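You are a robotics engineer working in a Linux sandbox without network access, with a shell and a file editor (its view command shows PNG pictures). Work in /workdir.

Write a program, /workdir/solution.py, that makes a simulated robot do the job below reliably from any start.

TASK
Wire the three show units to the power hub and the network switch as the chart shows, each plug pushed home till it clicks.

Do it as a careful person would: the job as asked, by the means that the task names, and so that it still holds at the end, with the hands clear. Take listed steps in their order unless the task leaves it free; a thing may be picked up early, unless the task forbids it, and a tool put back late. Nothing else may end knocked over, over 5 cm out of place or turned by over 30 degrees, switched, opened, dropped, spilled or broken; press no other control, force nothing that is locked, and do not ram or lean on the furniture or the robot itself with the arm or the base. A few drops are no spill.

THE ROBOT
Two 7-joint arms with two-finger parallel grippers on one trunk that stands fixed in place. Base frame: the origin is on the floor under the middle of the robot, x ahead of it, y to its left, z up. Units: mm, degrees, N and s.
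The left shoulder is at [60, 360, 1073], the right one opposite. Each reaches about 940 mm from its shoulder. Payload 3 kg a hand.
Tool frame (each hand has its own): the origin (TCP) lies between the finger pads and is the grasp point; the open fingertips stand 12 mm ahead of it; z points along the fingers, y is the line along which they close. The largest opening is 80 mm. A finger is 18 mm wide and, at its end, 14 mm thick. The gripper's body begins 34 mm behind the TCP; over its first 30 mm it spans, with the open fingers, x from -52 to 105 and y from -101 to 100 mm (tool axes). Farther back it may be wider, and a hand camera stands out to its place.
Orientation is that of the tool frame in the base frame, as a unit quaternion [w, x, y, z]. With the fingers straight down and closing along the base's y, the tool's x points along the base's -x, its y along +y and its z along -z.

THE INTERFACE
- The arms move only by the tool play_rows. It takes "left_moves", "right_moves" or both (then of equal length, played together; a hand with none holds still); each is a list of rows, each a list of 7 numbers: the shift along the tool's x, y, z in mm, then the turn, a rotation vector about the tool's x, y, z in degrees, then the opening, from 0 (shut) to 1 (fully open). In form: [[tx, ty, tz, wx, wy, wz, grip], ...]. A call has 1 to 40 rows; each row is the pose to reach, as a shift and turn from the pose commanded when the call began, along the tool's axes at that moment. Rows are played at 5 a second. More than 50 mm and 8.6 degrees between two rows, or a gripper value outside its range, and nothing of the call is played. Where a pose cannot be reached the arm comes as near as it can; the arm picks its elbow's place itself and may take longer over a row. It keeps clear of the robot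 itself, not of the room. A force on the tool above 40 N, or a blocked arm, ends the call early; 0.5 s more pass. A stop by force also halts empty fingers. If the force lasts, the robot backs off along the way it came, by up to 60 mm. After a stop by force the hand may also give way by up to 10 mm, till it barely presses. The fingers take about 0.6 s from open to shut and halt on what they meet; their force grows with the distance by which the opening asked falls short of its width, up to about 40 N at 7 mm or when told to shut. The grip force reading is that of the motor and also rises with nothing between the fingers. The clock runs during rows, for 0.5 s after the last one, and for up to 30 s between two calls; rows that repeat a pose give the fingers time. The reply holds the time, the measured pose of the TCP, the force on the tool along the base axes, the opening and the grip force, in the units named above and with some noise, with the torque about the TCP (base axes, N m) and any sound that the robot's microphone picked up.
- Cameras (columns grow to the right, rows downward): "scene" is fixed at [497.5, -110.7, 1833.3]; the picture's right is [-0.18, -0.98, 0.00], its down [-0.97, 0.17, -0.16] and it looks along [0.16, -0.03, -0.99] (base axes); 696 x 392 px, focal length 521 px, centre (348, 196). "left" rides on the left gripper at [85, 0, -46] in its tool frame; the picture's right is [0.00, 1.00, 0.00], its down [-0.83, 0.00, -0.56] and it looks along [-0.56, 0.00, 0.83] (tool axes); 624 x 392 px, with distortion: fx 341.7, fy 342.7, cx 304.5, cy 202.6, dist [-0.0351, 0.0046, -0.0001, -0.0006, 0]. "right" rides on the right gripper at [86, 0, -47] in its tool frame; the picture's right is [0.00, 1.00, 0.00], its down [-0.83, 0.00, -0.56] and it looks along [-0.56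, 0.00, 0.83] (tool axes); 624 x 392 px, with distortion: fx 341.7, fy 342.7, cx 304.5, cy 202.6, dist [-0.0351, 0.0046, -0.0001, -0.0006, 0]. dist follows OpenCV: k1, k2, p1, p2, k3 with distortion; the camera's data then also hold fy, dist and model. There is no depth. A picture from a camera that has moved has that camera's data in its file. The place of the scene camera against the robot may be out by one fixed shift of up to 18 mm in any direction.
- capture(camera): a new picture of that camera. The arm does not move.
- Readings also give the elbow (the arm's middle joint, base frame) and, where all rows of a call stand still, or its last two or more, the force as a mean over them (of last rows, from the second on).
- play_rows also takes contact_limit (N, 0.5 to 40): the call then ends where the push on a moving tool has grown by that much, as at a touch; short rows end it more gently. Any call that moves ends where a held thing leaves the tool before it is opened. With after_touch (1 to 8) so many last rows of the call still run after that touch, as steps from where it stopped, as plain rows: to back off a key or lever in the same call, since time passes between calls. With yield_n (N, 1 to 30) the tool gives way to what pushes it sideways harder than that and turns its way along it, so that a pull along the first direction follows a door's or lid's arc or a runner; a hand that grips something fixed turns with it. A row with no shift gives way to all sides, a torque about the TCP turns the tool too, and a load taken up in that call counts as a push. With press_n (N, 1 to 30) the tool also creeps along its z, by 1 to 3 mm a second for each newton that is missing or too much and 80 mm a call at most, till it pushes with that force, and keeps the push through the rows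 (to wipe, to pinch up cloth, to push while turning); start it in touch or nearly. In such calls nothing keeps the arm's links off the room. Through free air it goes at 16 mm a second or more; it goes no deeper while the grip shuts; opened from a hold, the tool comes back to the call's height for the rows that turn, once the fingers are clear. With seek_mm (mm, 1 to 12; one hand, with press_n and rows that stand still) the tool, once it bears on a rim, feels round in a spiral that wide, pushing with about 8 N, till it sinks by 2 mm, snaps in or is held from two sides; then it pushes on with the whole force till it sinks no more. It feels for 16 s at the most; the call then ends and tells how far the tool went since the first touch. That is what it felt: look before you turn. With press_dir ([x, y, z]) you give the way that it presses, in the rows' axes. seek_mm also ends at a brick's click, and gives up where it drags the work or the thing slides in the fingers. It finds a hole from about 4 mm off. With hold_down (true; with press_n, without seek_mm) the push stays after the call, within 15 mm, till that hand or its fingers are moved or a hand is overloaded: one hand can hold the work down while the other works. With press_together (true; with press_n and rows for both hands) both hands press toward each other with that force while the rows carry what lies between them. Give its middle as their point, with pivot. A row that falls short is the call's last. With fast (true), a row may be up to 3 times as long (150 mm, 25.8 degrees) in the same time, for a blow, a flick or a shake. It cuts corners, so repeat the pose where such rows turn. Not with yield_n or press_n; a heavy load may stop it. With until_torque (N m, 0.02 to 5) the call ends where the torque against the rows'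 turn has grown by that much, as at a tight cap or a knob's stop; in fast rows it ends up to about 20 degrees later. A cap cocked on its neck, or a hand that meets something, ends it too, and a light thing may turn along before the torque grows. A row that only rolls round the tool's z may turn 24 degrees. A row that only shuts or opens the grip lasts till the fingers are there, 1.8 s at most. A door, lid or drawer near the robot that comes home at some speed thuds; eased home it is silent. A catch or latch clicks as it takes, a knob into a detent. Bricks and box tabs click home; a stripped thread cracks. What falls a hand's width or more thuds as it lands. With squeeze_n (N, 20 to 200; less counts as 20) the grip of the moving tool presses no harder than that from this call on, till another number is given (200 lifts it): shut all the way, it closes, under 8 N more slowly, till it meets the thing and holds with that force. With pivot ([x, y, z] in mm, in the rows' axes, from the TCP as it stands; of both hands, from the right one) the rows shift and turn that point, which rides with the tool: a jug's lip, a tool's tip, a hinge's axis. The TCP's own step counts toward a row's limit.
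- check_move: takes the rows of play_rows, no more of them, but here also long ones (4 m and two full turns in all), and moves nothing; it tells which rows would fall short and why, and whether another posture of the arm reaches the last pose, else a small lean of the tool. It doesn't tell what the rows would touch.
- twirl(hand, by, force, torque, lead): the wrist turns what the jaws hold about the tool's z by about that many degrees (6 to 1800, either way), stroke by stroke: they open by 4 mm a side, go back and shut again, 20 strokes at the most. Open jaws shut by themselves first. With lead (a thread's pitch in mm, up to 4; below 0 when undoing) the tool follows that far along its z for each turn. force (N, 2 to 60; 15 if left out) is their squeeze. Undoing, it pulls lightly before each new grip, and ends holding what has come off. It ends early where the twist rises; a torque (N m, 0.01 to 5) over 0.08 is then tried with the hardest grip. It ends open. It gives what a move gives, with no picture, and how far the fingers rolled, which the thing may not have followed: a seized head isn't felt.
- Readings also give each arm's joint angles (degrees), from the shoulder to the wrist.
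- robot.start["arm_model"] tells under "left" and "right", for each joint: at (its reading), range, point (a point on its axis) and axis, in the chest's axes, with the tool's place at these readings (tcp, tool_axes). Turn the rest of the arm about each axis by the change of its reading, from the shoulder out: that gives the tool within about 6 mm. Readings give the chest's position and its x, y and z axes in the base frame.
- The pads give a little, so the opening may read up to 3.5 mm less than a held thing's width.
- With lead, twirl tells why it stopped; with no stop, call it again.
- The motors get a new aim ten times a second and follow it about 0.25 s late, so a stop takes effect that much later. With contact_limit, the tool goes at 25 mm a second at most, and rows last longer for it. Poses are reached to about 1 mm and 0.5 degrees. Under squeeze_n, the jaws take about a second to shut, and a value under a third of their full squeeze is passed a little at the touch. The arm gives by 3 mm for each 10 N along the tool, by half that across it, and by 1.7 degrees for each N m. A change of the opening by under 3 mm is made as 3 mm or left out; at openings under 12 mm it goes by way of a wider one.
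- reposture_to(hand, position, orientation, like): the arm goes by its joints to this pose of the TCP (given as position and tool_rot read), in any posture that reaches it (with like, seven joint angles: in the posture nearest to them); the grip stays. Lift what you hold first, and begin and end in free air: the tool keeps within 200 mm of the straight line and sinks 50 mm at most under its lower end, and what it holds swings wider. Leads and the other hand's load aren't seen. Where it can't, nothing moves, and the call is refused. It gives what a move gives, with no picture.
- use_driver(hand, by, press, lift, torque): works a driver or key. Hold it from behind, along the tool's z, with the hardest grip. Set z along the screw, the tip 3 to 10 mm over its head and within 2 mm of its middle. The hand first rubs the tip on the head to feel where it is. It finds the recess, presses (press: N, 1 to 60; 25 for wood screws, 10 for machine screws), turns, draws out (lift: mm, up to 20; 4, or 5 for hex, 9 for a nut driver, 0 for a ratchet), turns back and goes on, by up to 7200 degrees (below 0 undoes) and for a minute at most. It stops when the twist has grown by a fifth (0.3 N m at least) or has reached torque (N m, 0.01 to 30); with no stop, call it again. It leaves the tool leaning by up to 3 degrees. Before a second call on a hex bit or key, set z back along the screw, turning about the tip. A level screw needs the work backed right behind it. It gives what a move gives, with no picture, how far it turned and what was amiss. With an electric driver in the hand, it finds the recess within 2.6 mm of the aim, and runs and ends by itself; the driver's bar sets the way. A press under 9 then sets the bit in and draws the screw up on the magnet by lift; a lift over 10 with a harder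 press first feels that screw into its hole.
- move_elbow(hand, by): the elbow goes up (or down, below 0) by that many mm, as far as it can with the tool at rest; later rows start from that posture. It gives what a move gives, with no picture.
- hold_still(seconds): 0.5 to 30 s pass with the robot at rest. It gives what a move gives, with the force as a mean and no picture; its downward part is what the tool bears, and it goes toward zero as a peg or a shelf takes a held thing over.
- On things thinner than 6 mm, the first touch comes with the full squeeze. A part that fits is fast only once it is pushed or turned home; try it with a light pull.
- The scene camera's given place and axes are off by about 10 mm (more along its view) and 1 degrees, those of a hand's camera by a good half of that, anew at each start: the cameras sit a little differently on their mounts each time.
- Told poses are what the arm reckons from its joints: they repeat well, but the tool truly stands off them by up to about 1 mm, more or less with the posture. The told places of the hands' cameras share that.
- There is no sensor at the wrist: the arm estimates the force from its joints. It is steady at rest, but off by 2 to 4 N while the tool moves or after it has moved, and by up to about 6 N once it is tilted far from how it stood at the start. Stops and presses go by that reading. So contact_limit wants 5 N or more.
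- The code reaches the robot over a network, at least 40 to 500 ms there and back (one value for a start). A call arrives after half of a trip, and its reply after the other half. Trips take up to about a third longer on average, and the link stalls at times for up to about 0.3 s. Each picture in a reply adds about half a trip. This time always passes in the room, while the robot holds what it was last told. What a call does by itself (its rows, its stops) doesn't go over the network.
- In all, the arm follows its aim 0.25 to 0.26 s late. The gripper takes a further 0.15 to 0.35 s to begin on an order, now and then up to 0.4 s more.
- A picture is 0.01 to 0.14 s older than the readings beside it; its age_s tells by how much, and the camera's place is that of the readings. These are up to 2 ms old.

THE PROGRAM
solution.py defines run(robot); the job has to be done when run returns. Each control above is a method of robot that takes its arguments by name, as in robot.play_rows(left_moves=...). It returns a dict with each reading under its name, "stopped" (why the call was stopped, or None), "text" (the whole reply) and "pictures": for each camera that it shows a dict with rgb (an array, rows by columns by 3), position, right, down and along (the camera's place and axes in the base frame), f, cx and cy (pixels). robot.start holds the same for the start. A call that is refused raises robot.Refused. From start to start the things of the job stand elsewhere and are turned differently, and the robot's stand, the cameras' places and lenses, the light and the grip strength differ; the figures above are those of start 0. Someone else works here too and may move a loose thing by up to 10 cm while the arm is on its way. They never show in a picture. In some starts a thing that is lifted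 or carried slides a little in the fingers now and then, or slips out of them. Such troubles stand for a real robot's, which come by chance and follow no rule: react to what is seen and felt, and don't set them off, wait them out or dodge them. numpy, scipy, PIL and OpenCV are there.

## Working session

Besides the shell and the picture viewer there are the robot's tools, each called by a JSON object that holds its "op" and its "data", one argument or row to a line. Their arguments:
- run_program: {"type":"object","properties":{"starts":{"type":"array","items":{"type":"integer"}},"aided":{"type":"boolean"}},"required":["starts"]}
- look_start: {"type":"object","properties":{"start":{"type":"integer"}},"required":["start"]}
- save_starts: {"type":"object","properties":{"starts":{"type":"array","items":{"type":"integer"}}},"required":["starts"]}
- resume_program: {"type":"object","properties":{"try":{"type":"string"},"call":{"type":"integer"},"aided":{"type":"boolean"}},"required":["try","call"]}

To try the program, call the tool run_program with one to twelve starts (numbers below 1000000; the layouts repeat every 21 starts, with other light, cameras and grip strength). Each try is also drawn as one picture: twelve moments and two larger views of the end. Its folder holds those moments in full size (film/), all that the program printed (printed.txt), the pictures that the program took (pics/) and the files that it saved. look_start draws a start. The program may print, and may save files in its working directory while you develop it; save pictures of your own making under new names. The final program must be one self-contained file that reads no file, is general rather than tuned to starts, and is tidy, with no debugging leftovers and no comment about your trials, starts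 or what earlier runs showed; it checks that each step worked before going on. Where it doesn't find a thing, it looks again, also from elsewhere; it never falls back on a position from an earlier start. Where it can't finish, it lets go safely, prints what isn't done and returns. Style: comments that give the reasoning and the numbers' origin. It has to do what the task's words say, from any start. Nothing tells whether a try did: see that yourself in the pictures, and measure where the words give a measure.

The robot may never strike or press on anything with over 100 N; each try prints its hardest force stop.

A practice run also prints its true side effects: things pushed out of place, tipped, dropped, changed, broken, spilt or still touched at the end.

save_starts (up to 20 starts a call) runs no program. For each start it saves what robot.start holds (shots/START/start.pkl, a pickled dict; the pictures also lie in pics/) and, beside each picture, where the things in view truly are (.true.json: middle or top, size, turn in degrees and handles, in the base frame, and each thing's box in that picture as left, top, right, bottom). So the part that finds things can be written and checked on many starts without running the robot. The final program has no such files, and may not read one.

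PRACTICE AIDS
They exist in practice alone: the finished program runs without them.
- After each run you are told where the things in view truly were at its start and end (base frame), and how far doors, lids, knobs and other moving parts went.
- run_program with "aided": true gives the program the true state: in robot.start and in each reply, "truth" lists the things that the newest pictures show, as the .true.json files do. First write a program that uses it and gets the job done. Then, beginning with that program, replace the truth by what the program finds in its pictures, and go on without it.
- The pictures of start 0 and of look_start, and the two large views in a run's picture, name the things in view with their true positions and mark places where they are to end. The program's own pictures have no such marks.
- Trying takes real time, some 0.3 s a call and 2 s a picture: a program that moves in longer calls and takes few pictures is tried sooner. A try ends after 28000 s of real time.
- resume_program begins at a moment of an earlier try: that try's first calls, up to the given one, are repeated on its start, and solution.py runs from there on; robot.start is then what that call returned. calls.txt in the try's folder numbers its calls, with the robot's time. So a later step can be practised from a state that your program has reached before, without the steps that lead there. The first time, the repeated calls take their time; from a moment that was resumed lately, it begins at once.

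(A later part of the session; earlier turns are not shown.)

```bash
cd /workdir && cat src/p3_see.py
```

```text
# ------------------------------------------------------------------------------ seeing the leads
# Tints as log(red / green), log(blue / green), less those of the table in the same picture, so
# that a camera's colour cast drops out. White, black and metal share the tint of grey.
TINTS = {'red': (0.96, 0.15), 'yellow': (0.0, -1.15), 'green': (-0.93, -0.35), 'blue': (-0.62, 0.9),
         'grey': (-0.17, 0.23)}
OWN, PALE, METAL = range(3)


def block(xs, half_width, zs):
    return grid(xs, [-half_width, half_width], zs)


def barrel(xs, radii):
    angles = np.arange(12) * np.pi / 6
    return np.array([[x, r * np.cos(a), r * np.sin(a)] for x, r in zip(xs, radii) for a in angles])


# A plug's convex parts about its middle (x toward the tip, z toward the clip), and their looks.
POWER_PARTS = [(barrel([-22, -12], [2.5, 3.5]), OWN), (barrel([-12, 13], [5.1, 5.1]), OWN),
               (barrel([13, 21.5], [2.75, 2.75]), METAL)]
NETWORK_PARTS = [(barrel([-23.5, -12.5], [3.0, 4.25]), OWN), (block([-12.5, 10.5], 7, [-5.75, 5.75]), OWN),
                 (block([10.5, 23.5], 5.85, [-4, 4]), PALE), (block([-2.5, 10.5], 2.5, [5.75, 7.05]), PALE)]


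@dataclass
class Plug:
    lead: str
    centre: np.ndarray
    heading: float
    tilt: float = 0.0
    roll: float = 0.0
    match: float = 0.0

    @property
    def axes(self):
        return attitude(self.heading, self.tilt, self.roll)

    @property
    def quarters(self):
        """Quarter turns about its axis away from clip up."""
        return round(self.roll / 90)

    @property
    def parts(self):
        return POWER_PARTS if self.lead in POWER else NETWORK_PARTS

    @property
    def tip(self):
        return self.parts[2][0][:, 0].max()


def solids(margin=0.0):
    """Low and high corners of the boxes and their screw tabs, in the row's axes."""
    boxes = [([start, y - half, -50], [end, y + half, top]) for y, half, start, end, top in BOXES]
    tabs = [([-TAB_LENGTH, y - TAB_HALF_WIDTH, -50], [0, y + TAB_HALF_WIDTH, TAB_HEIGHT]) for y, *_ in BOXES[:5]]
    return np.array(boxes + tabs, float) + np.array([-margin, margin])[:, None]


def fill(canvas, pixels, value):
    hull = cv2.convexHull(np.round(pixels * 16).astype(np.int32))
    cv2.fillConvexPoly(canvas, hull, value, cv2.LINE_AA, 4)


def ramp(values, low, high):
    return np.clip((values - low) / (high - low), 0, 1)


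class Sight:
    """What each pixel of a view shows: ink[colour] from 0 to 1, cords[colour] (the same, for following
    a cord from afar), bare (the table top), and hidden (boxes, fingers and all beyond the table, where a
    colour proves little)."""

    def __init__(self, view, row, table):
        self.view = view
        self.hidden = self.mask(row, table)
        image = np.log(cv2.GaussianBlur(view.rgb.astype(np.float32), (0, 0), 0.8) + 6)
        tint, light = image[..., ::2] - image[..., 1:2], image.mean(-1)
        tint -= np.median(tint[~self.hidden], axis=0) if not self.hidden.all() else 0
        # The arm's shadow tints and dims the table unevenly, so it is also levelled locally.
        self.bare = ramp(np.linalg.norm(cv2.GaussianBlur(tint, (0, 0), 1.2), axis=-1), 0.16, 0.08)
        weight = (self.bare * ~self.hidden + 1e-4).astype(np.float32)
        total = cv2.GaussianBlur(weight, (0, 0), 14)
        light -= cv2.GaussianBlur(light * weight, (0, 0), 14) / total
        tint -= cv2.GaussianBlur(tint * (weight[..., None] - 1e-4), (0, 0), 14) / total[..., None]

        def likeness(colour, low, high, tolerance):
            pure = np.array(TINTS[colour], np.float32)
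            share = tint @ pure / (pure @ pure)
            off = np.linalg.norm(tint - np.clip(share, 0, 1.4)[..., None] * pure, axis=-1)
            return ramp(share, low, high) * ramp(off, 1.5 * tolerance, tolerance)

        self.ink = {colour: likeness(colour, 0.35, 0.65, 0.3) for colour in TINTS if colour != 'grey'}
        self.ink['blue'] *= ~self.switch
        # From afar the black cord is too thin to keep its tint, but no shadow is as dark a line.
        dark_line = ramp(cv2.morphologyEx(image.max(-1), cv2.MORPH_BLACKHAT, np.ones((11, 11))), 0.45, 0.65)
        dark_line *= ramp(np.max(list(self.ink.values()), axis=0), 0.5, 0.1)
        # In a blurred edge the lighter side sets the tint, hence the lower bar for black. The
        # blurred edge of a blue lead is grey, too, and is left out.
        plain = (1 - cv2.dilate(self.ink['blue'], np.ones((5, 5)))) * ~self.hidden
        self.ink['white'] = likeness('grey', 0.4, 0.8, 0.13) * ramp(light, -0.2, 0.05) * ~self.hidden
        self.ink['black'] = likeness('grey', 0.15, 0.5, 0.13) * ramp(light, -0.1, -0.35) * plain
        self.metal = likeness('grey', 0.3, 0.7, 0.13) * ~self.hidden
        self.cords = {lead: np.maximum(ink, dark_line * (lead == 'black')) * ~self.hidden for lead, ink in self.ink.items()}

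    def evidence(self, lead):
        """Per pixel, from -1 to 1, how well it suits each of a plug's three looks. Another lead
        counts neither way, since it may lie across the plug."""
        own = self.ink[lead]
        pale = np.maximum(self.ink['white'], 0.5 * self.metal)
        other = np.max([ink for colour, ink in self.ink.items() if colour not in (lead, 'white')], axis=0)
        other = np.maximum(other, self.hidden * 0.8) * (1 - own)
        return np.stack([2 * own + np.maximum(other, 0.6 * pale * (1 - own)),
                         2 * pale + other * (1 - pale), 2 * self.metal + other * (1 - self.metal)], -1) - 1

    def mask(self, row, table):
        view = self.view

        def silhouette(corners, origin, axes):
            points = origin + grid(*np.linspace(*corners, 9).T) @ axes.T
            pixels = view.project(points[(points - view.origin) @ view.axes[:, 2] > 8])
            canvas = np.zeros(view.rgb.shape[:2], np.uint8)
            if len(pixels):
                fill(canvas, pixels, 255)
            return canvas > 127

        boxes = [silhouette(np.maximum(corners, [-99, -999, 0]), row.origin, row.axes) for corners in solids(1.5)]
        fingers = [silhouette([[-12, side * (view.gap / 2 - 2), -35], [12, side * (view.gap / 2 + 24), 14]], *view.tool)
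                   for side in (1, -1)]
        self.switch = boxes[4]
        return np.any(boxes + fingers, axis=0) | ~silhouette(table, row.origin, row.axes)


class PlugFit:
    """Compares a drawing of a plug with the sights of one place."""

    def __init__(self, sights, lead, place):
        self.lead, self.sights = lead, [sight for sight in sights if sight.view.shows(place)]
        self.evidence = [sight.evidence(lead).astype(np.float32) for sight in self.sights]
        # Square millimetres per pixel, so that near and far views count alike.
        self.areas = [((place - s.view.origin) @ s.view.axes[:, 2] / s.view.shot['f']) ** 2 for s in self.sights]

    def score(self, plug, swell=0.0):
        """The evidence within the plug's outline, and the size of that outline. Blur and shade
        make a plug look thicker or thinner; swell (mm) takes that up, or the pose would."""
        axes, parts = plug.axes, plug.parts
        corners = np.concatenate([part for part, _ in parts])
        corners = corners * (1 + swell / np.maximum(np.hypot(corners[:, 1:2], corners[:, 2:]), 2) * [0.15, 1, 1])
        corners = plug.centre + corners @ axes.T
        ends = np.cumsum([0] + [len(part) for part, _ in parts])
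        total, size = 0.0, 1e-9
        for sight, evidence, area in zip(self.sights, self.evidence, self.areas):
            pixels = sight.view.project(corners)
            low = np.maximum(pixels.min(0) - 1, 0).astype(int)
            high = np.minimum(pixels.max(0) + 3, evidence.shape[1::-1]).astype(int)
            if np.any(high <= low):
                continue
            eye = (sight.view.origin - plug.centre) @ axes
            order = sorted(range(3), key=lambda i: -abs(parts[i][0][:, 0].mean() - eye[0]))     # far to near
            if len(parts) > 3:
                order = order + [3] if eye[2] > 5.75 else [3] + order
            canvas = np.zeros((high[1] - low[1], high[0] - low[0], 3), np.uint8)
            for i in order:
                fill(canvas, pixels[ends[i]:ends[i + 1]] - low, [255 * (parts[i][1] == look) for look in range(3)])
            total += area * np.vdot(canvas, evidence[low[1]:high[1], low[0]:high[0]]) / 255
            size += area * sum(cv2.sumElems(canvas)) / 255
        return total, size

    def refine(self, plug, steps, evaluations):
        """Climb from plug; steps are the first trials along x, y, z, heading, tilt, roll (0: fixed)."""
        start, free = np.array([*plug.centre, plug.heading, plug.tilt, plug.roll, -0.4]), np.flatnonzero(steps)

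        def pose(x):
            values = start.copy()
            values[free] += x * np.array(steps)[free]
            return Plug(self.lead, values[:3], *values[3:6]), np.clip(values[6], -1.2, 0.6)

        simplex = np.vstack([np.zeros(len(free)), np.eye(len(free))])
        best, swell = pose(minimize(lambda x: -self.score(*pose(x))[0], simplex[0], method='Nelder-Mead',
                                    options=dict(initial_simplex=simplex, maxfev=evaluations, xatol=0.03, fatol=0.3)).x)
        total, size = self.score(best, swell)
        best.heading, best.roll, best.match = wrap(best.heading), wrap(best.roll), total / size
        return total, best


def measure_plug(sights, guess, row, seated, least_match):
    """The full pose of the loose plug near guess, or None. A plug on top of others stands higher than
    guessed, so the fit also starts from the best point of a coarse search through space."""
    fit = PlugFit(sights, guess.lead, guess.centre)
    if len(fit.sights) < 2:
        return None
    places = guess.centre + grid(np.arange(-24, 25, 3), np.arange(-24, 25, 3), np.arange(-3, 31, 3))
    for other in seated:
        places = places[np.linalg.norm(places - other.centre, axis=1) > 20]
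    probes = grid([-9, -4, 1, 6], [-3.5, 3.5], [0]) @ attitude(guess.heading).T
    votes = sum(sight.view.sample(np.ascontiguousarray(evidence[..., OWN]), places[:, None] + probes).mean(1)
                for sight, evidence in zip(fit.sights, fit.evidence))
    best = places[np.argmax(votes - 0.004 * np.linalg.norm(places - guess.centre, axis=1))]
    starts, network = [best] + [guess.centre] * int(np.linalg.norm(best - guess.centre) > 7), guess.lead in NETWORK
    trials = [fit.refine(Plug(guess.lead, start, guess.heading, guess.tilt, roll), [2, 2, 2, 8, 8, 15 * network], 120)
              for start in starts for roll in ((0, 90, 180, -90) if network else (0,))]
    plug = max(trials, key=lambda trial: trial[0])[1]
    for _ in range(2):
        _, plug = fit.refine(plug, [1, 1, 1, 3, 3, 6 * network, 0.3], 250)
    # Cords that cross can look like a plug, but one that would stick in the table.
    lowest = plug.centre[2] - plug.tip * abs(plug.axes[2, 0]) - row.table
    apart = all(np.linalg.norm(plug.centre - other.centre) > 12 for other in seated)
    return plug if plug.match > least_match and lowest > -3 and apart else None


def is_there(sights, plug):
    """Whether all sights show something along a seated plug's axis, and of its colour; its cord may bend
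    it a little. Shade takes up to half the ink from a white or black plug, so merely hiding the table
    counts as well."""
    line = grid(np.arange(-40, -5, 2), [-1, 0, 1], [0])
    probes = np.array([plug.centre + 12 * plug.axes[:, 0] + line @ attitude(plug.heading + aside, up).T
                       for aside, up in product(range(-20, 21, 5), (-10, -5, 0, 5, 10))])
    shares = []
    for sight in sights:
        clear = sight.view.sample((~sight.hidden).astype(np.float32), probes) > 0.99
        if clear.sum(1).min() > 9:
            likeness = sight.view.sample((sight.ink[plug.lead] + 1 - sight.bare) / 2, probes)
            shares.append((likeness * clear).sum(1) / clear.sum(1))
    return bool(shares) and np.min(shares, axis=0).max() > 0.45


def plan_view(row, sights, layer, height):
    """layer(sight) seen from above, on a level plane at 2 mm a cell; NaN where no sight shows it.
    Returns one map for each sight, and the cells in the row's axes."""
    xs, ys = np.arange(-340, 101, 2), np.arange(-640, 641, 2)
    cells = grid(xs, ys, [height]).reshape(len(xs), len(ys), 3)
    points = row.world(cells)
    return np.array([np.where(s.view.shows(points), s.view.sample(layer(s).astype(np.float32), points), np.nan)
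                     for s in sights]), cells


def measure_table(views, row):
    """Low and high corner of the table top in the row's axes: where its colour ends."""
    before_row = np.array([[-180, -380, 0], [0, 380, 0]], float)
    maps, cells = plan_view(row, [Sight(view, row, before_row) for view in views], lambda s: s.bare, 0)
    bare, x, y = np.nan_to_num(maps).max(0), cells[:, 0, 0], cells[0, :, 1]
    beyond_x = x[(np.median(bare[:, abs(y) < 380], axis=1) < 0.3) & (x < -180)]
    beyond_y = y[(np.median(bare[(x > -180) & (x < -30)], axis=0) < 0.3) & (abs(y) > 380)]
    return np.array([[beyond_x.max(initial=x[0]) + 5, beyond_y[beyond_y < 0].max(initial=y[0]) + 5, 0],
                     [150, beyond_y[beyond_y > 0].min(initial=y[-1]) - 5, 0]])


def spot_plugs(sights, row, lead, seated, decoys):
    """Plugs of a lead that lie on the table, best first. A plug is the thickest part of its lead;
    each thick spot is tried against the plug's outline. Seated plugs are passed over, and a find
    at one of the decoy places counts for less."""
    found = []
    maps, cells = plan_view(row, sights, lambda s: s.ink[lead], 6)
    for sight, ink in zip(sights, maps):
        thickness = cv2.GaussianBlur(np.nan_to_num(ink), (0, 0), 2.0)
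        for _ in range(5):
            _, peak, _, (column, line) = cv2.minMaxLoc(thickness)
            if peak < 0.35:
                break
            cv2.circle(thickness, (column, line), 14, 0, -1)
            plug = fit_flat(sight, lead, row.world(cells[line, column]))
            if plug and all(np.linalg.norm(np.subtract(*sight.view.project(np.array([plug.centre, other.centre])))) > 25
                            for other in seated):
                plug.match -= 0.3 * sum(np.linalg.norm(plug.centre - place) < 18 for place in decoys)
                found.append(plug)
    plugs = []
    for plug in sorted(found, key=lambda plug: -plug.match):
        twin = any(np.linalg.norm(plug.centre - other.centre) < 30 + 40 * (abs(wrap(plug.heading - other.heading)) < 45)
                   for other in plugs)
        if plug.match > 0 and not twin:
            plugs.append(plug)
    return plugs


def fit_flat(sight, lead, place):
    """The best plug lying flat near place, from a single sight; None unless it is seen whole."""
    fit = PlugFit([sight], lead, place)
    if not fit.sights:
        return None
    heading = max(range(0, 360, 15), key=lambda h: fit.score(Plug(lead, place, h), -0.4)[0])
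    trials = [fit.refine(Plug(lead, place, heading + half), [3, 3, 0, 8], 45)[1] for half in (0, 180)]
    for plug in trials:                                            # the cord leaves at the back only
        fan = np.array([grid([30, 36, 42], [0], [0]) @ attitude(plug.heading + a).T for a in range(-20, 21, 4)])
        ahead, behind = (sight.view.sample(sight.ink[lead], plug.centre + k * fan).max(0).mean() for k in (1, -1))
        plug.match += 0.4 * (behind - ahead - 1)
    plug = max(trials, key=lambda plug: plug.match)
    return plug if sight.view.shows(plug.centre + grid([-32, 26], [0], [0]) @ plug.axes.T).all() else None


def crossing_leads(sight, lead):
    """The leads that lie across a lead: each of them fills a break in its colour. The pieces are joined
    by the shortest bridges, of up to 80 pixels: a shallow crossing, or the length of a plug. They are
    thinned first, which drops the pale edges of other leads and makes a bridge start mid-cord."""
    mask = cv2.erode((sight.cords[lead] > 0.5).astype(np.uint8), np.ones((3, 3)))
    count, labels, stats, _ = cv2.connectedComponentsWithStats(mask)
    pieces = [np.argwhere(labels == label) for label in range(1, count) if stats[label, 2:4].max() > 26]
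    bridges = []
    for i, j in combinations(range(len(pieces)), 2):
        gaps, nearest = cKDTree(pieces[j]).query(pieces[i])
        bridges.append((gaps.min(), i, j, np.linspace(pieces[i][gaps.argmin()], pieces[j][nearest[gaps.argmin()]], 15)))
    found, groups = set(), np.arange(len(pieces))
    for gap, i, j, line in sorted(bridges, key=lambda bridge: bridge[0]):
        if gap < 80 and groups[i] != groups[j]:
            groups[groups == groups[j]] = groups[i]
            pixels = tuple(line[2:-2].round().astype(int).T)
            # A network plug's tip passes for white, and shade for black, so these two count less.
            share, colour = max((sight.cords[colour][pixels].mean() * (0.6 if colour in ('white', 'black') else 1), colour)
                                for colour in LEADS if colour != lead)
            if share > 0.13 and np.mean(sight.bare[pixels] * (1 - sight.cords['black'][pixels])) < 0.3:
                found.add(colour)
    return found


def agreement(sights, colour, points):
    """How far all sights that show a point find a colour there; 0 where fewer than two show it."""
    inks, shown = [], 0
    for sight in sights:
        clear = sight.view.sample((~sight.hidden).astype(np.float32), points)
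        inks.append(np.maximum(sight.view.sample(sight.ink[colour], points), 1 - clear))
        shown = shown + clear
    return np.min(inks, axis=0) * (shown > 1.5)


def trace_cord(sights, plug, table):
    """The cord behind a plug, as pieces 6 mm apart: distance from the plug's middle, and the piece as
    a plug-like pose. Each piece takes the direction that best suits the next 18 mm."""
    evidence = [np.ascontiguousarray(sight.evidence(plug.lead)[..., OWN], np.float32) for sight in sights]
    bends = grid(np.arange(-20, 21, 2.5), np.arange(-15, 16, 5))
    point, heading, tilt, pieces = plug.centre - 22 * plug.axes[:, 0], plug.heading, plug.tilt, []
    for distance in range(28, 130, 6):
        ways = np.array([attitude(heading + aside, tilt + up)[:, 0] for aside, up in bends])
        probes = point - ways[:, None] * np.arange(3, 19, 3)[:, None]
        probes[..., 2] = np.maximum(probes[..., 2], table + 1.5)
        votes = sum(sight.view.sample(each, probes).mean(1) for sight, each in zip(sights, evidence))
        best = np.argmax(votes - 0.01 * abs(bends).sum(1) - 0.01 * abs(tilt + bends[:, 1]))
        if votes[best] < 0.3:
            break
        point, heading, tilt = probes[best, 1], heading + bends[best, 0], tilt + bends[best, 1]
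        pieces.append((distance, Plug(plug.lead, point, heading, 0.0, plug.roll)))
    return pieces


def other_cords(sights, plug, behind):
    """Points along the middle of other leads' cords round a plug, to behind mm behind it. A point of
    space holds a cord where all sights agree; the middle of each upright run of them is taken."""
    heights = np.arange(-10.0, 33.0, 1.5)
    floor = grid(np.arange(-behind, 37, 2), np.arange(-behind / 2 - 10, behind / 2 + 11, 1.5), [0]) @ attitude(plug.heading).T
    points = plug.centre + floor[:, None] + heights[:, None] * UP
    along, aside, _ = np.moveaxis((points - plug.centre) @ plug.axes, -1, 0)
    # The plug's own tip looks white in the light and black in the shade; a clip looks white.
    own = (along < plug.tip + 6) & (abs(aside) < (5 if plug.lead in POWER else 9))
    pale_from = {'white': 8 if plug.lead in POWER else -6, 'black': 8}
    cords = []
    for colour in set(LEADS) - {plug.lead}:
        filled = agreement(sights, colour, points) * ~(own & (along > pale_from.get(colour, np.inf)))
        weight = filled.sum(1)
        cords.append((plug.centre + floor + np.outer(filled @ heights / np.maximum(weight, 1e-6), UP))[weight > 1.5])
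    return np.concatenate(cords)
```

```bash
cd /workdir && cat src/p4_plan.py src/p2_row.py
```

```text
# ----------------------------------------------------------------------------- planning a grasp
FINGERTIP = 12.0                # ahead of the TCP
CARRY_HEIGHT = 85.0             # of the TCP: hand, camera and plug then pass over the boxes
NOTHING = np.zeros((0, 3))
CORD = 4.4                      # thickness of a cord (3.8 for power, 4.7 for network)


def hand_outline(gap):
    """Points of a hand that can meet the table or a box, in tool axes: the tapering fingers, the
    rail they run on, the body above it, a block at its front and the camera at its back."""
    fingers = [grid([-9, 9], [-out, -gap / 2, gap / 2, out], [z])
               for z, out in zip(np.linspace(FINGERTIP, -34, 6), np.linspace(14, 26, 6) + gap / 2)]
    return np.concatenate(fingers + [grid([-24, 24], np.linspace(-101, 101, 81), [-34.5]),
                                     grid([-33, 33], np.linspace(-101, 101, 21), [-42]),
                                     grid([-52], [-25, 0, 25], [-45]), grid([70, 88, 105], [-17, 17], [-34])])


def free_run(row, position, axes, outline, boxes=solids(1.5)):
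    """How far a hand can go on along its fingers: till it meets the table or a screw tab, and till it
    meets a box. Below 0, it is too deep already."""
    points, way = row.local(position + outline @ axes.T), axes[:, 2] @ row.axes + 1e-9
    crossings = (boxes[:, :, None] - points) / way
    enter, leave = crossings.min(1).max(-1), crossings.max(1).min(-1)
    runs = np.where(enter < leave, enter, np.inf).min(1)
    return min(runs[len(BOXES):].min(), np.min(points[:, 2] / -way[2])), runs[:len(BOXES)].min()


def run_onto(tops, position, axes, opening):
    """How far the fingertips can go on till they stand on one of these points."""
    x, y, z = ((tops - position) @ axes).T
    return z[(abs(x) < 10.5) & (abs(y) < opening / 2 + 15.5)].min(initial=99) - FINGERTIP


def strain(hand, position, axes, spare=2.0):
    """A cost for poses near the arm's full stretch or its last joint's stop; infinite beyond them.
    A swing of the elbow takes that joint's place for some 35 degrees."""
    azimuth = np.degrees(np.arctan2(position[1] - 360 * SIDE[hand], position[0] - 60))
    outward = SIDE[hand] * (Arms.split(hand, axes)[0] - azimuth)
    reach, excess = Arms.reach_left(hand, position, axes) - spare, max(outward - 115, -200 - outward, 0)
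    return np.inf if reach < 0 or excess > 35 else max(20 - reach, 0) / 8 + excess / 8


@dataclass
class Hold:
    """How a plug sits in a hand: its middle and its axes, in tool axes."""
    centre: np.ndarray
    axes: np.ndarray

    def tool_for(self, centre, axes):
        tool = axes @ self.axes.T
        return centre - tool @ self.centre, tool


def hold_of(plug, position, axes):
    """The hold after a tool at this pose has shut. The pads centre the plug and turn its nearest
    faces flat to them; its place and slope along the pads stay as they were."""
    ahead = axes.T @ plug.axes[:, 0]
    upright = FINGERS_DOWN @ rot('y', np.degrees(np.arctan2(ahead[2], -ahead[0])))
    return Hold(axes.T @ (plug.centre - position) * [1, 0, 1], upright @ rot('x', 90 * plug.quarters))


def at_socket(row, socket, hold, tip_before, above=0.0, lean=np.eye(3)):
    """The tool's pose when the held plug's tip is tip_before mm before its socket."""
    axes, tip = row.axes @ lean, row.sockets[socket] - tip_before * row.axes[:, 0] + above * UP
    return hold.tool_for(tip - Plug(SOCKETS[socket][1], None, 0).tip * axes[:, 0], axes)


@dataclass
class Grasp:
    hand: str
    plug: Plug                  # as it will lie to the hand; taken by its cord, it comes out straight
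    position: np.ndarray
    axes: np.ndarray
    width: float                # of what is gripped
    opening: float
    depth: float                # by which the fingertips pass its axis
    direct: bool                # good enough to push the plug home with
    cost: float

    def back(self, distance):
        return self.position - distance * self.axes[:, 2], self.axes


def plan_grasps(row, hand, plug, socket, along, cords=NOTHING, plugs=NOTHING):
    """Ways for a hand to take a plug, along mm ahead of its middle. The hand may lean about the plug
    to clear the boxes, and its fingers may stand on other cords, but not on other plugs; both cost
    depth. A round plug holds while the pads reach to its axis, a square one with less."""
    if along < -25:
        width, height, firm, least, rolls = CORD, CORD, np.inf, 1.0, (0, 4, 8)
    elif plug.lead in POWER:
        width, height, firm, least, rolls = 10.2, 10.2, 0.6, 0.3, (0, 4, 8, 11)
    else:
        width, height = (11.5, 14.0) if plug.quarters % 2 else (14.0, 11.5)
        firm, least, rolls = -1.0, -3.0, (0, 4, 8, 11, 14, 16)
    outline, point, grasps = hand_outline(width), plug.centre + along * plug.axes[:, 0], []
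    pressed = cords * [1, 1, 0] + (row.table + CORD) * UP
    for pitch, side in product((10, 16, 22, 4, 0, -8, -16), (1, -1)):
        for roll in side * np.array(rolls)[side < 0:]:
            slant = abs(roll - plug.roll + 90 * plug.quarters) if width > 11 else 0.0
            axes = attitude(plug.heading, plug.tilt, roll) @ rot('y', -pitch) @ FINGERS_DOWN
            level = point - FINGERTIP * axes[:, 2]                  # the fingertips at the plug's axis
            opening = max(width * np.cos(np.radians(slant)) + height * np.sin(np.radians(slant)) + 6.5, 13.0)
            depth, box_run = free_run(row, level, axes, outline)
            unhindered = min(depth, 5.0)
            depth = min(unhindered, run_onto(np.concatenate([pressed, plugs]), level, axes, opening))
            # Other cords between the jaws would be caught too, unless they pass under a plug's body.
            x, y, _ = abs((cords - level) @ axes).T
            raised = cords[:, 2] - max(row.table + 6.5, point[2])
            caught = np.sum((x < 11) & (y < opening / 2) & ((raised > 0) | (width == CORD))) > 3
            bent = np.sort(np.append(raised[(x < 11) & (y < opening / 2 + 15)], [0] * 4))[-4]
            if depth < least or box_run < depth + 1 or slant > 29 or caught:
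                continue
            position = level + depth * axes[:, 2]
            cost = (strain(hand, position, axes) + 0.5 * max(3.5 - depth, 0) + 0.15 * max(slant - 14, 0) + 0.15 * bent
                    + 0.04 * abs(pitch - 10) + 0.04 * abs(roll) + 0.04 * abs(along + 3))
            home = np.inf
            if depth >= firm and -8 < along < -2 and pitch > 0 and not plug.quarters:
                home = strain(hand, *at_socket(row, socket, hold_of(plug, position, axes), -10), spare=14)
            if cost < np.inf:
                grasps.append(Grasp(hand, plug, position, axes, width, opening, depth, home < np.inf, cost + min(home, 10)))
            if depth == unhindered and slant <= 14:                 # leaning further gains nothing
                break
    return grasps


def plan_rakes(row, hand, plug, pieces, plugs):
    """Ways to set the shut fingers down between a lead and the boxes, near its plug, to draw it away
    from them. The hand faces the boxes, and its lean lets the fingertips get close to them. Where
    there is no room behind the lead, they bear on its top, which moves it less far."""
    half = 5.1 if plug.lead in POWER else 7.0
    points = [(4, plug.centre - 4 * plug.axes[:, 0], half)] + [(distance, piece.centre, CORD / 2) for distance, piece in pieces]
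    outline, rakes = hand_outline(0), []
    for (distance, point, half), pitch, short in product(points, (15, 19), (0, 3, 6, 9, 12)):
        axes = tool_axes(row.heading, pitch)
        slant = abs(row.axes[:, 1] @ plug.axes[:, 1] / (row.axes[:, 1] @ plug.axes[:, 0] + 1e-9))
        edge = point + (half + 2 + min(14 * slant, 14) - short) * row.axes[:, 0]
        edge[2] = row.table + 1 if short < 3 else point[2] + half - 1
        position = edge - axes @ [9, 0, FINGERTIP]
        table_run, box_run = free_run(row, position, axes, outline)
        cost = strain(hand, position, axes) + distance / 25 + short + (pitch - 15) / 8
        if min(box_run, table_run + 2, run_onto(plugs, position, axes, 8)) > 0 and cost < np.inf:
            rakes.append(Grasp(hand, plug, position, axes, 0.0, 0.0, -short, False, cost))
    return rakes


def nearer_hand(place):
    return 'left' if place[1] > 0 else 'right'


def lead_sockets(lead):
    """A lead's two sockets, the left one first."""
    return [name for name, (_, colour) in SOCKETS.items() if colour == lead]


def lead_length(lead):
    """From plug to plug; as measured, 145 mm more than lies between its sockets and 355 at least."""
    left, right = (SOCKETS[name][0] for name in lead_sockets(lead))
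    return max(left - right + 145.0, 355.0)


def final_loop(lead):
    """Where a lead will lie when both its plugs are in, in the row's axes: it leaves them 30 mm before
    the boxes and bows out like half an ellipse, which is about 2.15 times its half axes' diagonal long."""
    left, right = (SOCKETS[name][0] for name in lead_sockets(lead))
    half_span, angles = (left - right) / 2, np.linspace(0, np.pi, 80)
    depth = np.sqrt(((lead_length(lead) - 55) / 2.15) ** 2 - half_span ** 2)
    return np.stack([-30 - depth * np.sin(angles) ** 0.8, (left + right) / 2 + half_span * np.cos(angles)], -1)


def would_cross(lead, start, end):
    """Whether a finished lead would lie on the straight line between two places, in the row's axes."""
    return cKDTree(final_loop(lead)).query(np.linspace(start[:2], end[:2], 120))[0].min() < 8


def would_hook(lead, place, far, socket):
    """Whether a finished lead would lie on the cord from place to far, and that plug then be carried
    over it to its socket. The two leads would be hooked round each other, which pulls them taut
    unless they have to cross anyway."""
    left, right = (SOCKETS[name][0] for name in lead_sockets(lead))
    must_cross = sum(right < SOCKETS[name][0] < left for name in lead_sockets(SOCKETS[socket][1])) == 1
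    return not must_cross and would_cross(lead, place, far) and would_cross(lead, place, [-30, SOCKETS[socket][0]])

# ------------------------------------------------------------- finding the sockets, calibration
class Row:
    """The row of boxes as one arm finds it (the arms' told poses differ by a millimetre or two).
    Its axes: into the sockets, to the left along the row, up. Its origin: on the table, below the
    middle of the line of sockets."""

    def __init__(self, middle, heading=0.0, shifts=None):
        self.heading, self.axes = heading, rot('z', heading)
        self.origin = np.asarray(middle, float) - SOCKET_HEIGHT * UP
        self.table = self.origin[2]
        shifts = np.zeros((len(SOCKETS), 3)) if shifts is None else shifts
        self.sockets = {name: self.world([0, offset, SOCKET_HEIGHT]) + shift
                        for (name, (offset, _)), shift in zip(SOCKETS.items(), shifts)}

    def world(self, local):
        return self.origin + np.asarray(local, float) @ self.axes.T

    def local(self, points):
        return (points - self.origin) @ self.axes


def socket_template(name, pitch):
    """How a socket looks from ahead, at pitch mm a pixel: a dark hole in a grey bezel."""
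    steps = np.arange(-round(11.5 / pitch), round(11.5 / pitch) + 1) * pitch
    y, z = np.meshgrid(steps, -steps)

    def inside(distance):
        return np.clip(0.5 - distance / max(0.8, 2 * pitch), 0, 1)

    if SOCKETS[name][1] in POWER:
        bezel, hole = inside(np.hypot(y, z) - 8.6), inside(np.hypot(y, z) - 3.0)
    else:
        bezel = inside(np.maximum(abs(y) - 10.0, abs(z) - 8.5))
        hole = np.maximum(inside(np.maximum(abs(y) - 6.3, abs(z) - 4.3)),
                          inside(np.maximum(abs(y) - 2.3, abs(z - 6.3) - 0.8)))   # the clip's notch
    face = 1.8 if name.startswith('server') else 0.3           # only the server is lighter than it
    return (face * (1 - bezel) + bezel * (1 - hole) + 0.25 * hole).astype(np.float32)


def front_picture(view, points):
    """Brightness at points. Blue is left out: in it, the switch is as bright as its bezels."""
    return view.sample(view.rgb, points)[..., :2].mean(-1).astype(np.float32)


def find_row(view):
    """Search upright planes ahead of the camera for the pattern of the twelve sockets.
    Returns the sum of their matches and the middle of the pattern."""
    best = (0.0, None)
    for ahead in np.arange(150.0, 480.0, 6.0):
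        ys, zs = np.arange(800.0, -801.0, -1.0), view.origin[2] - np.arange(120.0, 460.0)
        points = np.stack(np.broadcast_arrays(view.origin[0] + ahead, ys[None], zs[:, None]), -1)
        picture = front_picture(view, points)
        picture[::2, ::2] += 6                                  # keeps blank areas from matching
        matches, total = {}, 0.0
        for name, (offset, lead) in SOCKETS.items():
            kind = (lead in POWER, name.startswith('server'))
            if kind not in matches:
                match = cv2.matchTemplate(picture, socket_template(name, 1.0), cv2.TM_CCOEFF_NORMED)
                matches[kind] = cv2.dilate(np.maximum(match - 0.4, 0) / 0.6, np.ones((3, 5)))
            total = total + matches[kind][:, 330 - offset:matches[kind].shape[1] - 330 - offset]
        _, score, _, (column, row) = cv2.minMaxLoc(total)
        if score > best[0]:
            best = (score, points[row + 12, column + 342])       # + half a template, + half the row
    return best


def find_socket(view, row, name, radius):
    """The pixel of a socket that lies within radius of where it is expected, or None."""
    pitch, centre = 0.25, row.sockets[name]
    sight = centre - view.origin
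    steps = np.arange(-round((11.5 + radius) / pitch), round((11.5 + radius) / pitch) + 1) * pitch
    corners = centre + grid([0], [-12, 12], [-12, 12]) @ row.axes.T
    if sight @ row.axes[:, 0] < 0.5 * np.linalg.norm(sight) or not view.shows(corners).all():
        return None
    picture = front_picture(view, centre - steps[None, :, None] * row.axes[:, 1] - steps[:, None, None] * UP)
    match = cv2.matchTemplate(picture, socket_template(name, pitch), cv2.TM_CCOEFF_NORMED)
    _, score, _, (column, line) = cv2.minMaxLoc(match)
    if score < 0.75 or not (0 < column < len(match) - 1 and 0 < line < len(match) - 1):
        return None
    middle = (len(match) - 1) / 2
    return view.project(centre - (column - middle) * pitch * row.axes[:, 1] - (line - middle) * pitch * UP)


def adjust(views, row, fix, radius):
    """Fit the camera's mount error and the row's pose to the sockets seen in all views.
    Returns the row, the camera's fix and how many sightings agree with them within 0.6 mm."""
    seen = []
    for view in views:
        current = View(view.shot, fix)
        found = {name: find_socket(current, row, name, radius) for name in SOCKETS}
        found = {name: pixel for name, pixel in found.items() if pixel is not None}
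        if found:
            seen.append((view.shot, list(found), np.array(list(found.values()))))

    def unpack(x):
        return Row(x[6:9], x[9], np.repeat(x[10:].reshape(5, 3), [3, 2, 2, 2, 3], axis=0))

    def misses(x):
        trial, result = unpack(x), [np.zeros((0, 2))]
        for shot, names, pixels in seen:
            view, points = View(shot, x[:6]), np.array([trial.sockets[name] for name in names])
            result.append((view.project(points) - pixels) * ((points - view.origin) @ view.axes[:, 2:]) / shot['f'])
        return np.concatenate(result)

    def residuals(x):
        # Sightings are good to about 0.3 mm. The mount is told to about 6 mm and 0.6 degrees,
        # and a single box may stand a little off the row.
        return np.concatenate([misses(x).ravel() / 0.3, x[:3] / 8, x[3:6] / 0.8, (x[6:9] - start[6:9]) / 30,
                               x[9:10] / 5, x[10:] / 0.5])

    start = np.concatenate([fix, row.origin + SOCKET_HEIGHT * UP, [row.heading], np.zeros(15)])
    x = least_squares(residuals, start, loss='soft_l1', x_scale='jac').x
    return unpack(x), x[:6], int(np.sum(np.linalg.norm(misses(x), axis=1) < 0.6))


def locate_row(arms):
    """The middle of the sockets as each hand first sees it, from the start's height. The two
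    findings must agree; if they do not, the hands look again from other places."""
    height = np.mean([arms.pose(hand)[0][2] for hand in HANDS])
    for x, y, drop in ((570, 190, 50), (600, 260, 80), (520, 150, 60), (480, 300, 30)):
        arms.travel({hand: (np.array([x, y * SIDE[hand], max(height - drop, 980.0)]), tool_axes(0, 12))
                     for hand in HANDS})
        found = {hand: find_row(arms.look(hand)) for hand in HANDS}
        scores, middles = zip(*found.values())
        if min(scores) > 2.0 and np.linalg.norm(middles[0] - middles[1]) < 45:
            return dict(zip(HANDS, middles))
    raise GiveUp('the row of boxes was not found')


def calibrate(arms, hand, middle):
    """Look at the sockets with the hand turned about all three axes, which tells the camera's place
    on the hand. Poses: before the faces, outward, above the table; heading, pitch, roll."""
    far = [(140, 230, 170, 0, 15, 0), (120, 300, 140, -30, 15, 0), (120, 150, 140, 35, 10, 0)]
    near = [(70, 120, 105, -15, 20, 0), (85, 150, 105, 0, 22, -20), (85, 230, 105, 0, 22, 20),
            (55, 230, 95, 0, 0, 0), (50, 290, 85, 0, 15, 0)]
    spare = [(100, 200, 120, 20, 15, 10), (100, 260, 120, -20, 5, -10), (60, 170, 90, 0, 15, 0),
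             (130, 100, 130, 0, 20, 0)]
    side, row, views = SIDE[hand], Row(middle), []
    for batch, radii in ((far, (14, 5)), (near, (7, 3)), (spare, (7, 3))):
        for before, outward, above, heading, pitch, roll in batch:
            arms.go(hand, (row.world([-before, side * outward, above]),
                           tool_axes(row.heading + side * heading, pitch, side * roll)))
            views.append(arms.look(hand))
        for radius in radii:
            row, arms.camera_fix[hand], agreeing = adjust(views, row, arms.camera_fix[hand], radius)
        if batch is not far and agreeing >= 24:
            return row
    raise GiveUp(f'the {hand} camera could not be calibrated')
```

```bash
cd /workdir && sed -n 250,270p src/p5_job.py; python3 dev/steps.py 019_start175 019_start165 019_start172; cat dev/t16.py; cat dev/pic.py; cat dev/seg.py
```

```text
            cords = other_cords(sights, plug, 40)
            return [grasp for along in (-3, -7, 4, 10, -13) for grasp in plan_grasps(row, hand, plug, socket, along, cords, tops)]

        def by_cord():
            cords, grasps = other_cords(cord_sights(), plug, 135), []
            for distance, piece in trace_cord(cord_sights(), plug, row.table)[1::2]:
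                piece.centre = piece.centre + distance * piece.axes[:, 0]
                grasps += plan_grasps(row, hand, piece, socket, -distance, cords, tops)
            return grasps

        def by_rake():
            return plan_rakes(row, hand, plug, trace_cord(cord_sights(), plug, row.table)[1::2], tops)

        ways = [by_body] if step.aside else [by_body, by_cord, by_rake]
        for way in np.roll(ways, -self.misses(plug)):
            for grasp in sorted(way(), key=lambda grasp: grasp.cost)[:8]:
                if self.arms.can_reach(hand, grasp.back(60), grasp.back(0)):
                    return grasp
        return None

    def clear_spots(self, step, hold, taut_from=None):
== 019_start175
  43 R blue[682 -1 745] h88 m0.64 -> miner network ASIDE | z745.8 t-1.1 r2 m0.83 | p3 r4 w14.0 q2.3 D c1.0 gap13.1 lay_down
  67 R green[816 -459 745] h-79 m0.56 -> switch 2 DRAG | z745.6 t-1.1 r1 m0.78 | p9 r-0 w14.0 q4.3 D c0.0 gap13.1 draw_out nosnap SNAP
  99 L green[684 -65 745] h9 m0.30 -> node network | z747.1 t-3.2 r-90 m0.78 | p7 r0 w11.5 q4.0 move c10.3 gap12.2 turn_over
 131 L green[666 -38 745] h19 m0.41 -> node network | z752.3 t0.2 r-72 m0.79 | p10 r4 w11.5 q5.0 move c10.2 gap12.2 turn_over
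 171 L green[645 -48 745] h22 m0.40 -> node network | z748.5 t-2.5 r-73 m0.75 | p7 r4 w11.5 q4.4 move c10.2 gap12.2 turn_over
 203 L green[650 -59 745] h15 m0.38 -> node network | z750.2 t2.0 r-77 m0.75 | p12 r-0 w11.5 q4.3 move c10.0 gap12.2 turn_over
 235 L green[641 -65 745] h26 m0.36 -> node network | z748.7 t-3.7 r-65 m0.80 | p6 r11 w11.5 q4.8 move c10.4 gap12.2 turn_over
 279 L yellow[653 251 745] h94 m0.62 -> server network ASIDE | z744.7 t-1.2 r2 m0.69 | p9 r-0 w14.0 q4.0 D c0.0 gap13.1 lay_down
 309 L red[759 487 745] h89 m0.82 -> hub 12 V DRAG | z745.1 t0.0 r0 m0.87 | p10 r0 w10.2 q4.2 D c0.0 gap8.9 draw_out SNAP
 340 L red[696 178 745] h-5 m0.74 -> server power | z746.3 t-6.1 r0 m0.84 | p-2 r-0 w10.2 q3.0 D c0.5 gap8.7 SNAP
 370 L white[661 466 745] h94 m0.87 -> hub 19 V | z745.2 t-0.9 r0 m0.63 | p9 r0 w10.2 q4.5 D c0.0 gap8.9 SNAP
 400 L white[697 49 745] h-61 m0.89 -> node power | z745.9 t0.1 r0 m0.63 | p10 r-0 w10.2 q5.0 D c0.0 gap8.9 SNAP
 430 R yellow[650 -223 745] h-86 m0.55 -> switch 1 ASIDE | z745.8 t-0.4 r1 m0.54 | p-16 r0 w14.0 q-0.3 move c13.5 gap12.7 lay_down
 460 R blue[600 6 745] h113 m0.78 -> miner network | z746.4 t-3.8 r-1 m0.82 | p0 r-8 w14.0 q3.4 D c0.6 gap13.1 SNAP
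 490 R blue[687 -381 745] h-70 m0.79 -> switch 3 | z746.0 t-0.7 r3 m0.85 | p9 r-0 w14.0 q4.7 D c0.0 gap13.1 SNAP
 520 L black[623 440 745] h90 m0.55 -> hub 5 V | z745.4 t1.0 r0 m0.79 | p11 r0 w10.2 q4.3 D c0.0 gap8.9 nosnap SNAP
 551 R black[628 -129 745] h-88 m0.52 -> miner power | z746.2 t2.4 r0 m0.62 | p6 r-8 w10.2 q1.5 D c1.8 gap8.9 SNAP
 581 L yellow[597 258 745] h96 m0.75 -> server network | z745.2 t-1.4 r2 m0.69 | p9 r-0 w14.0 q4.6 D c0.0 gap13.1 nosnap SNAP
 612 R yellow[608 -254 745] h-89 m0.62 -> switch 1 | z746.0 t-0.8 r-1 m0.70 | p9 r-0 w14.0 q4.7 D c0.0 gap13.1 SNAP
 642 None
 676 R green[814 -193 745] h125 m0.14 -> node network cinf | None
 695 None
 729 R green[787 -242 745] h106 m0.11 -> node network cinf | None
 748 None
 782 None
[804 t=1497] Stopped: the remaining plugs are not in sight. Not plugged in: node network
[811 t=1507] END real 1585 cpu 176
== 019_start165
  43 R blue[578 -438 745] h-93 m0.26 -> switch 3 | z747.2 t-0.0 r-89 m0.80 | p10 r-0 w11.5 q5.0 move c10.0 gap12.0 turn_over
  68 R green[750 -130 745] h86 m0.53 -> node network | z746.0 t-0.7 r3 m0.76 | p9 r-14 w14.0 q-0.3 D c2.8 gap0.0
  88 R green[736 -544 745] h-89 m0.52 -> switch 2 DRAG | z745.7 t-0.8 r2 m0.77 | p9 r-0 w14.0 q4.5 D c0.0 gap13.2 draw_out SNAP
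 113 R green[686 -153 745] h23 m0.32 -> node network | z748.2 t-2.9 r-79 m0.75 | p7 r4 w11.5 q3.6 move c10.2 gap0.0 FORCE:pick
 133 R green[682 -134 745] h47 m0.61 -> node network | z747.0 t-5.1 r3 m0.72 | p5 r8 w14.0 q3.3 D c0.6 gap13.2 LOST:pick
 154 R green[676 -140 745] h49 m0.66 -> node network | z750.6 t-1.2 r20 m0.75 | p10 r-0 w4.4 q5.0 move c11.2 gap3.6 lay_down
 182 R blue[709 -167 745] h37 m0.69 -> miner network ASIDE | z746.6 t-2.7 r3 m0.81 | p7 r-0 w14.0 q5.0 D c0.0 gap13.2 lay_down
 212 R blue[662 -447 745] h-36 m0.75 -> switch 3 DRAG | z747.8 t-11.0 r2 m0.82 | p-1 r0 w14.0 q5.0 D c0.0 gap13.0 draw_out lay_down thud
 243 R green[648 -189 745] h49 m0.72 -> node network | z746.3 t-2.8 r3 m0.77 | p1 r8 w14.0 q3.2 D c0.7 gap13.2 SNAP
 273 L yellow[669 98 745] h83 m0.61 -> server network ASIDE | z745.0 t-1.0 r2 m0.68 | p15 r0 w14.0 q3.7 D c0.2 gap13.2 lay_down
 303 L red[757 362 745] h89 m0.81 -> hub 12 V DRAG | z744.3 t0.4 r0 m0.86 | p10 r-0 w10.2 q3.6 D c0.0 gap8.9 draw_out SNAP
 334 L red[664 18 745] h-42 m0.82 -> server power | z745.1 t-3.4 r0 m0.85 | p7 r0 w10.2 q5.0 D c0.0 gap9.1 touch:push_home SNAP
 364 R white[707 -39 745] h-85 m0.83 -> node power | z746.0 t0.9 r0 m0.54 | p5 r8 w10.2 q2.6 D c1.2 gap8.6 SNAP
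 394 L white[652 221 745] h91 m0.75 -> hub 19 V | z745.7 t0.6 r0 m0.45 | p5 r8 w10.2 q3.2 D c0.7 gap8.6 SNAP
 424 L yellow[593 194 745] h97 m0.49 -> server network | z744.7 t-1.2 r1 m0.64 | p15 r0 w14.0 q3.5 D c0.6 gap13.2 SNAP
 454 R yellow[643 -383 745] h-83 m0.67 -> switch 1 | z745.9 t-1.5 r2 m0.68 | p9 r-0 w14.0 q4.9 D c0.0 gap13.2 SNAP
 484 R black[556 -302 745] h-110 m0.80 -> miner power | z745.7 t1.3 r0 m0.68 | p11 r-0 w10.2 q4.0 D c0.3 gap8.9 touch:push_home SNAP
 514 L black[639 292 745] h82 m0.69 -> hub 5 V | z745.5 t1.5 r0 m0.81 | p11 r0 w10.2 q4.5 D c0.0 gap8.9 touch:push_home SNAP
 544 None
 578 None
 612 None
 646 None
[668 t=1176] Stopped: the remaining plugs are not in sight. Not plugged in: miner network, switch 3
[675 t=1186] END real 1265 cpu 140
== 019_start172
  43 L red[626 309 744] h112 m0.81 -> hub 12 V DRAG | z744.4 t-2.4 r0 m0.87 | p8 r-0 w10.2 q4.5 D c0.2 gap9.2 draw_out SNAP
  67 L red[622 28 744] h5 m0.71 -> server power | z747.3 t-14.3 r0 m0.84 | p-4 r0 w10.2 q4.4 D c0.0 gap8.9 nosnap nosnap lay_down
  96 L red[640 7 744] h-29 m0.76 -> server power | z745.7 t-6.2 r0 m0.82 | p4 r-4 w10.2 q3.5 D c0.3 gap9.2 SNAP
 120 R blue[697 -190 744] h84 m0.70 -> miner network ASIDE | z746.5 t-1.7 r-0 m0.83 | p8 r-0 w14.0 q5.0 D c0.0 gap13.2 lay_down
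 143 R green[736 -124 744] h95 m0.53 -> node network | z746.3 t-0.6 r5 m0.77 | p15 r-11 w14.0 q-0.2 D c2.9 FORCE:touch_down
 162 R green[735 -124 744] h94 m0.51 -> node network | z746.6 t-0.8 r4 m0.77 | p15 r0 w0.0 q0.0 rake c0.2 rake
 185 R green[690 -134 744] h112 m0.54 -> node network | z746.4 t-1.5 r-1 m0.78 | p9 r-4 w14.0 q3.6 D c0.2 gap13.2 SNAP
 215 R green[734 -445 744] h-62 m0.67 -> switch 2 | z745.9 t-2.1 r-0 m0.77 | p8 r14 w14.0 q-0.9 move c13.3 gap13.2 lay_down
 245 R green[642 -416 744] h-76 m0.66 -> switch 2 | z746.2 t-1.2 r-1 m0.79 | p9 r-0 w14.0 q4.8 D c0.0 gap13.2 SNAP
 275 L black[596 142 744] h107 m0.67 -> hub 5 V | z744.7 t-1.1 r0 m0.37 | p3 r0 w10.2 q1.0 D c3.2 gap8.9 SNAP
 299 R black[709 -295 744] h-58 m0.33 -> miner power | z746.8 t-2.3 r0 m0.61 | p8 r8 w10.2 q0.9 move c12.0 gap8.9 lay_down
 322 R black[606 -259 744] h-104 m0.70 -> miner power | z747.3 t-2.9 r0 m0.68 | p7 r-0 w10.2 q5.0 D c0.0 gap8.9 SNAP
 346 R white[576 -33 744] h-105 m0.76 -> node power | z747.7 t-2.3 r0 m0.52 | p8 r-0 w10.2 q5.0 D c2.8 gap8.9 SNAP
 370 L white[640 213 744] h87 m0.82 -> hub 19 V | z745.1 t-0.2 r0 m0.68 | p10 r0 w10.2 q4.8 D c0.0 gap9.2 SNAP
 393 R yellow[653 -327 744] h-80 m0.59 -> switch 1 ASIDE | z746.1 t-1.4 r-2 m0.72 | p9 r0 w14.0 q4.8 D c0.0 gap13.2 lay_down
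 416 R blue[699 -389 744] h-108 m0.66 -> switch 3 | z746.6 t-2.0 r2 m0.72 | p2 r11 w14.0 q2.3 D c1.3 gap13.2 SNAP
 440 R blue[652 -126 744] h117 m0.71 -> miner network | z747.9 t-0.6 r7 m0.82 | p3 r0 w14.0 q2.9 D c0.6 gap13.2 SNAP
 464 L yellow[578 178 744] h101 m0.59 -> server network | z744.6 t-1.5 r0 m0.69 | p9 r0 w14.0 q4.6 D c1.0 gap13.2 SNAP
 487 R yellow[613 -390 744] h-92 m0.61 -> switch 1 | z746.7 t-1.0 r0 m0.70 | p9 r-0 w14.0 q5.0 D c0.0 gap13.2 SNAP press_again nosnap nosnap nosnap nosnap nosnap
[574 t=1118] All twelve plugs clicked and were seen home.
[581 t=1127] END real 1652 cpu 107
"""Chooser's terms at steps; picture of the survey."""
from replay import *
import os
from tools_mont import mont
ims=[];lab=[]
for a in sys.argv[1:]:
    run,n=a.split(':'); J,st=job_at(run,int(n)); row=J.rows['left']; print(a,'was',st.plug.lead,st.socket)
    for lead,ends in J.loose.items():
        if os.environ.get('V'): print('  ',lead,[tuple(row.local(p.centre)[:2].round().astype(int).tolist()) for p in ends],'under',J.lying_on(lead),'way',[(c,e[1]) for c,e in J.in_the_way(lead)])
    S=[J.next_for(l) for l in J.loose if J.loose[l]]; print('   late',{x.plug.lead+'*'*x.drag:round(float(J.lateness(x,S)),1) for x in S}); print('  ->',J.choose())
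    O=[s.view for s in J.sights[:4]]
    xs=np.arange(10,-280,-1.3); ys=np.arange(480,-480,-1.3); cells=P.grid(xs,ys,[3]).reshape(len(xs),len(ys),3); pts=row.world(cells)
    best=np.argmin([np.where(v.shows(pts),np.linalg.norm(pts-v.origin,axis=-1),1e5) for v in O],axis=0)
    im=np.choose(best[...,None],[v.sample(v.rgb,pts) for v in O])[...,::-1].copy(); ims.append(im); lab.append(a[4:])
mont(ims,2,'/workdir/v/a.png',1,lab)
"""pic.py cols scale run:n,n,n ...  -> v/a.png (the first picture at or after each call number)"""
import sys; sys.path[:0]=['/workdir','/workdir/dev']
from data import *; from tools_mont import mont
ims=[];lab=[]
for a in sys.argv[3:]:
    run,ns=a.split(':'); d=pickle.load(open(f'/workdir/runs/{run}/log.pkl','rb'))
    pics=[f for f in sorted(glob.glob(f'/workdir/runs/{run}/pics/*.png'), key=lambda f: int(os.path.basename(f).split('_')[0])) if not os.path.basename(f).startswith('000')]
    for n in ns.split(','):
        k=next(i for i,v in enumerate(d['views']) if v['n']>=int(n))
        ims.append(cv2.imread(pics[k])[::-1,::-1].copy()); lab.append(f"{run[4:]} {d['views'][k]['n']}")
mont(ims,int(sys.argv[1]),'/workdir/v/a.png',float(sys.argv[2]),lab)
"""seg.py run from-to ... : the log lines of these calls."""
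import re,sys
L=open(f'/workdir/runs/{sys.argv[1]}/log.txt').read().split('\n')
for a in sys.argv[2:]:
    lo,hi=map(int,a.split('-'))
    for l in L:
        m=re.match(r'(?:## \[)?(\d+)',l)
        if m and lo<=int(m[1])<=hi and ' pic ' not in l and 'every row' not in l:
            l=re.sub(r"'stops so far[^']*',? ?",'',l); l=re.sub(r"\(the readings.*",'',l); l=re.sub(r"\{'contact_limit': (\d+)\}",r'cl\1',l); l=re.sub(r' t [\d.]+ ',' ',l)
            print(l.replace(', ',' ').replace(' []','')[:200])
    print()
```

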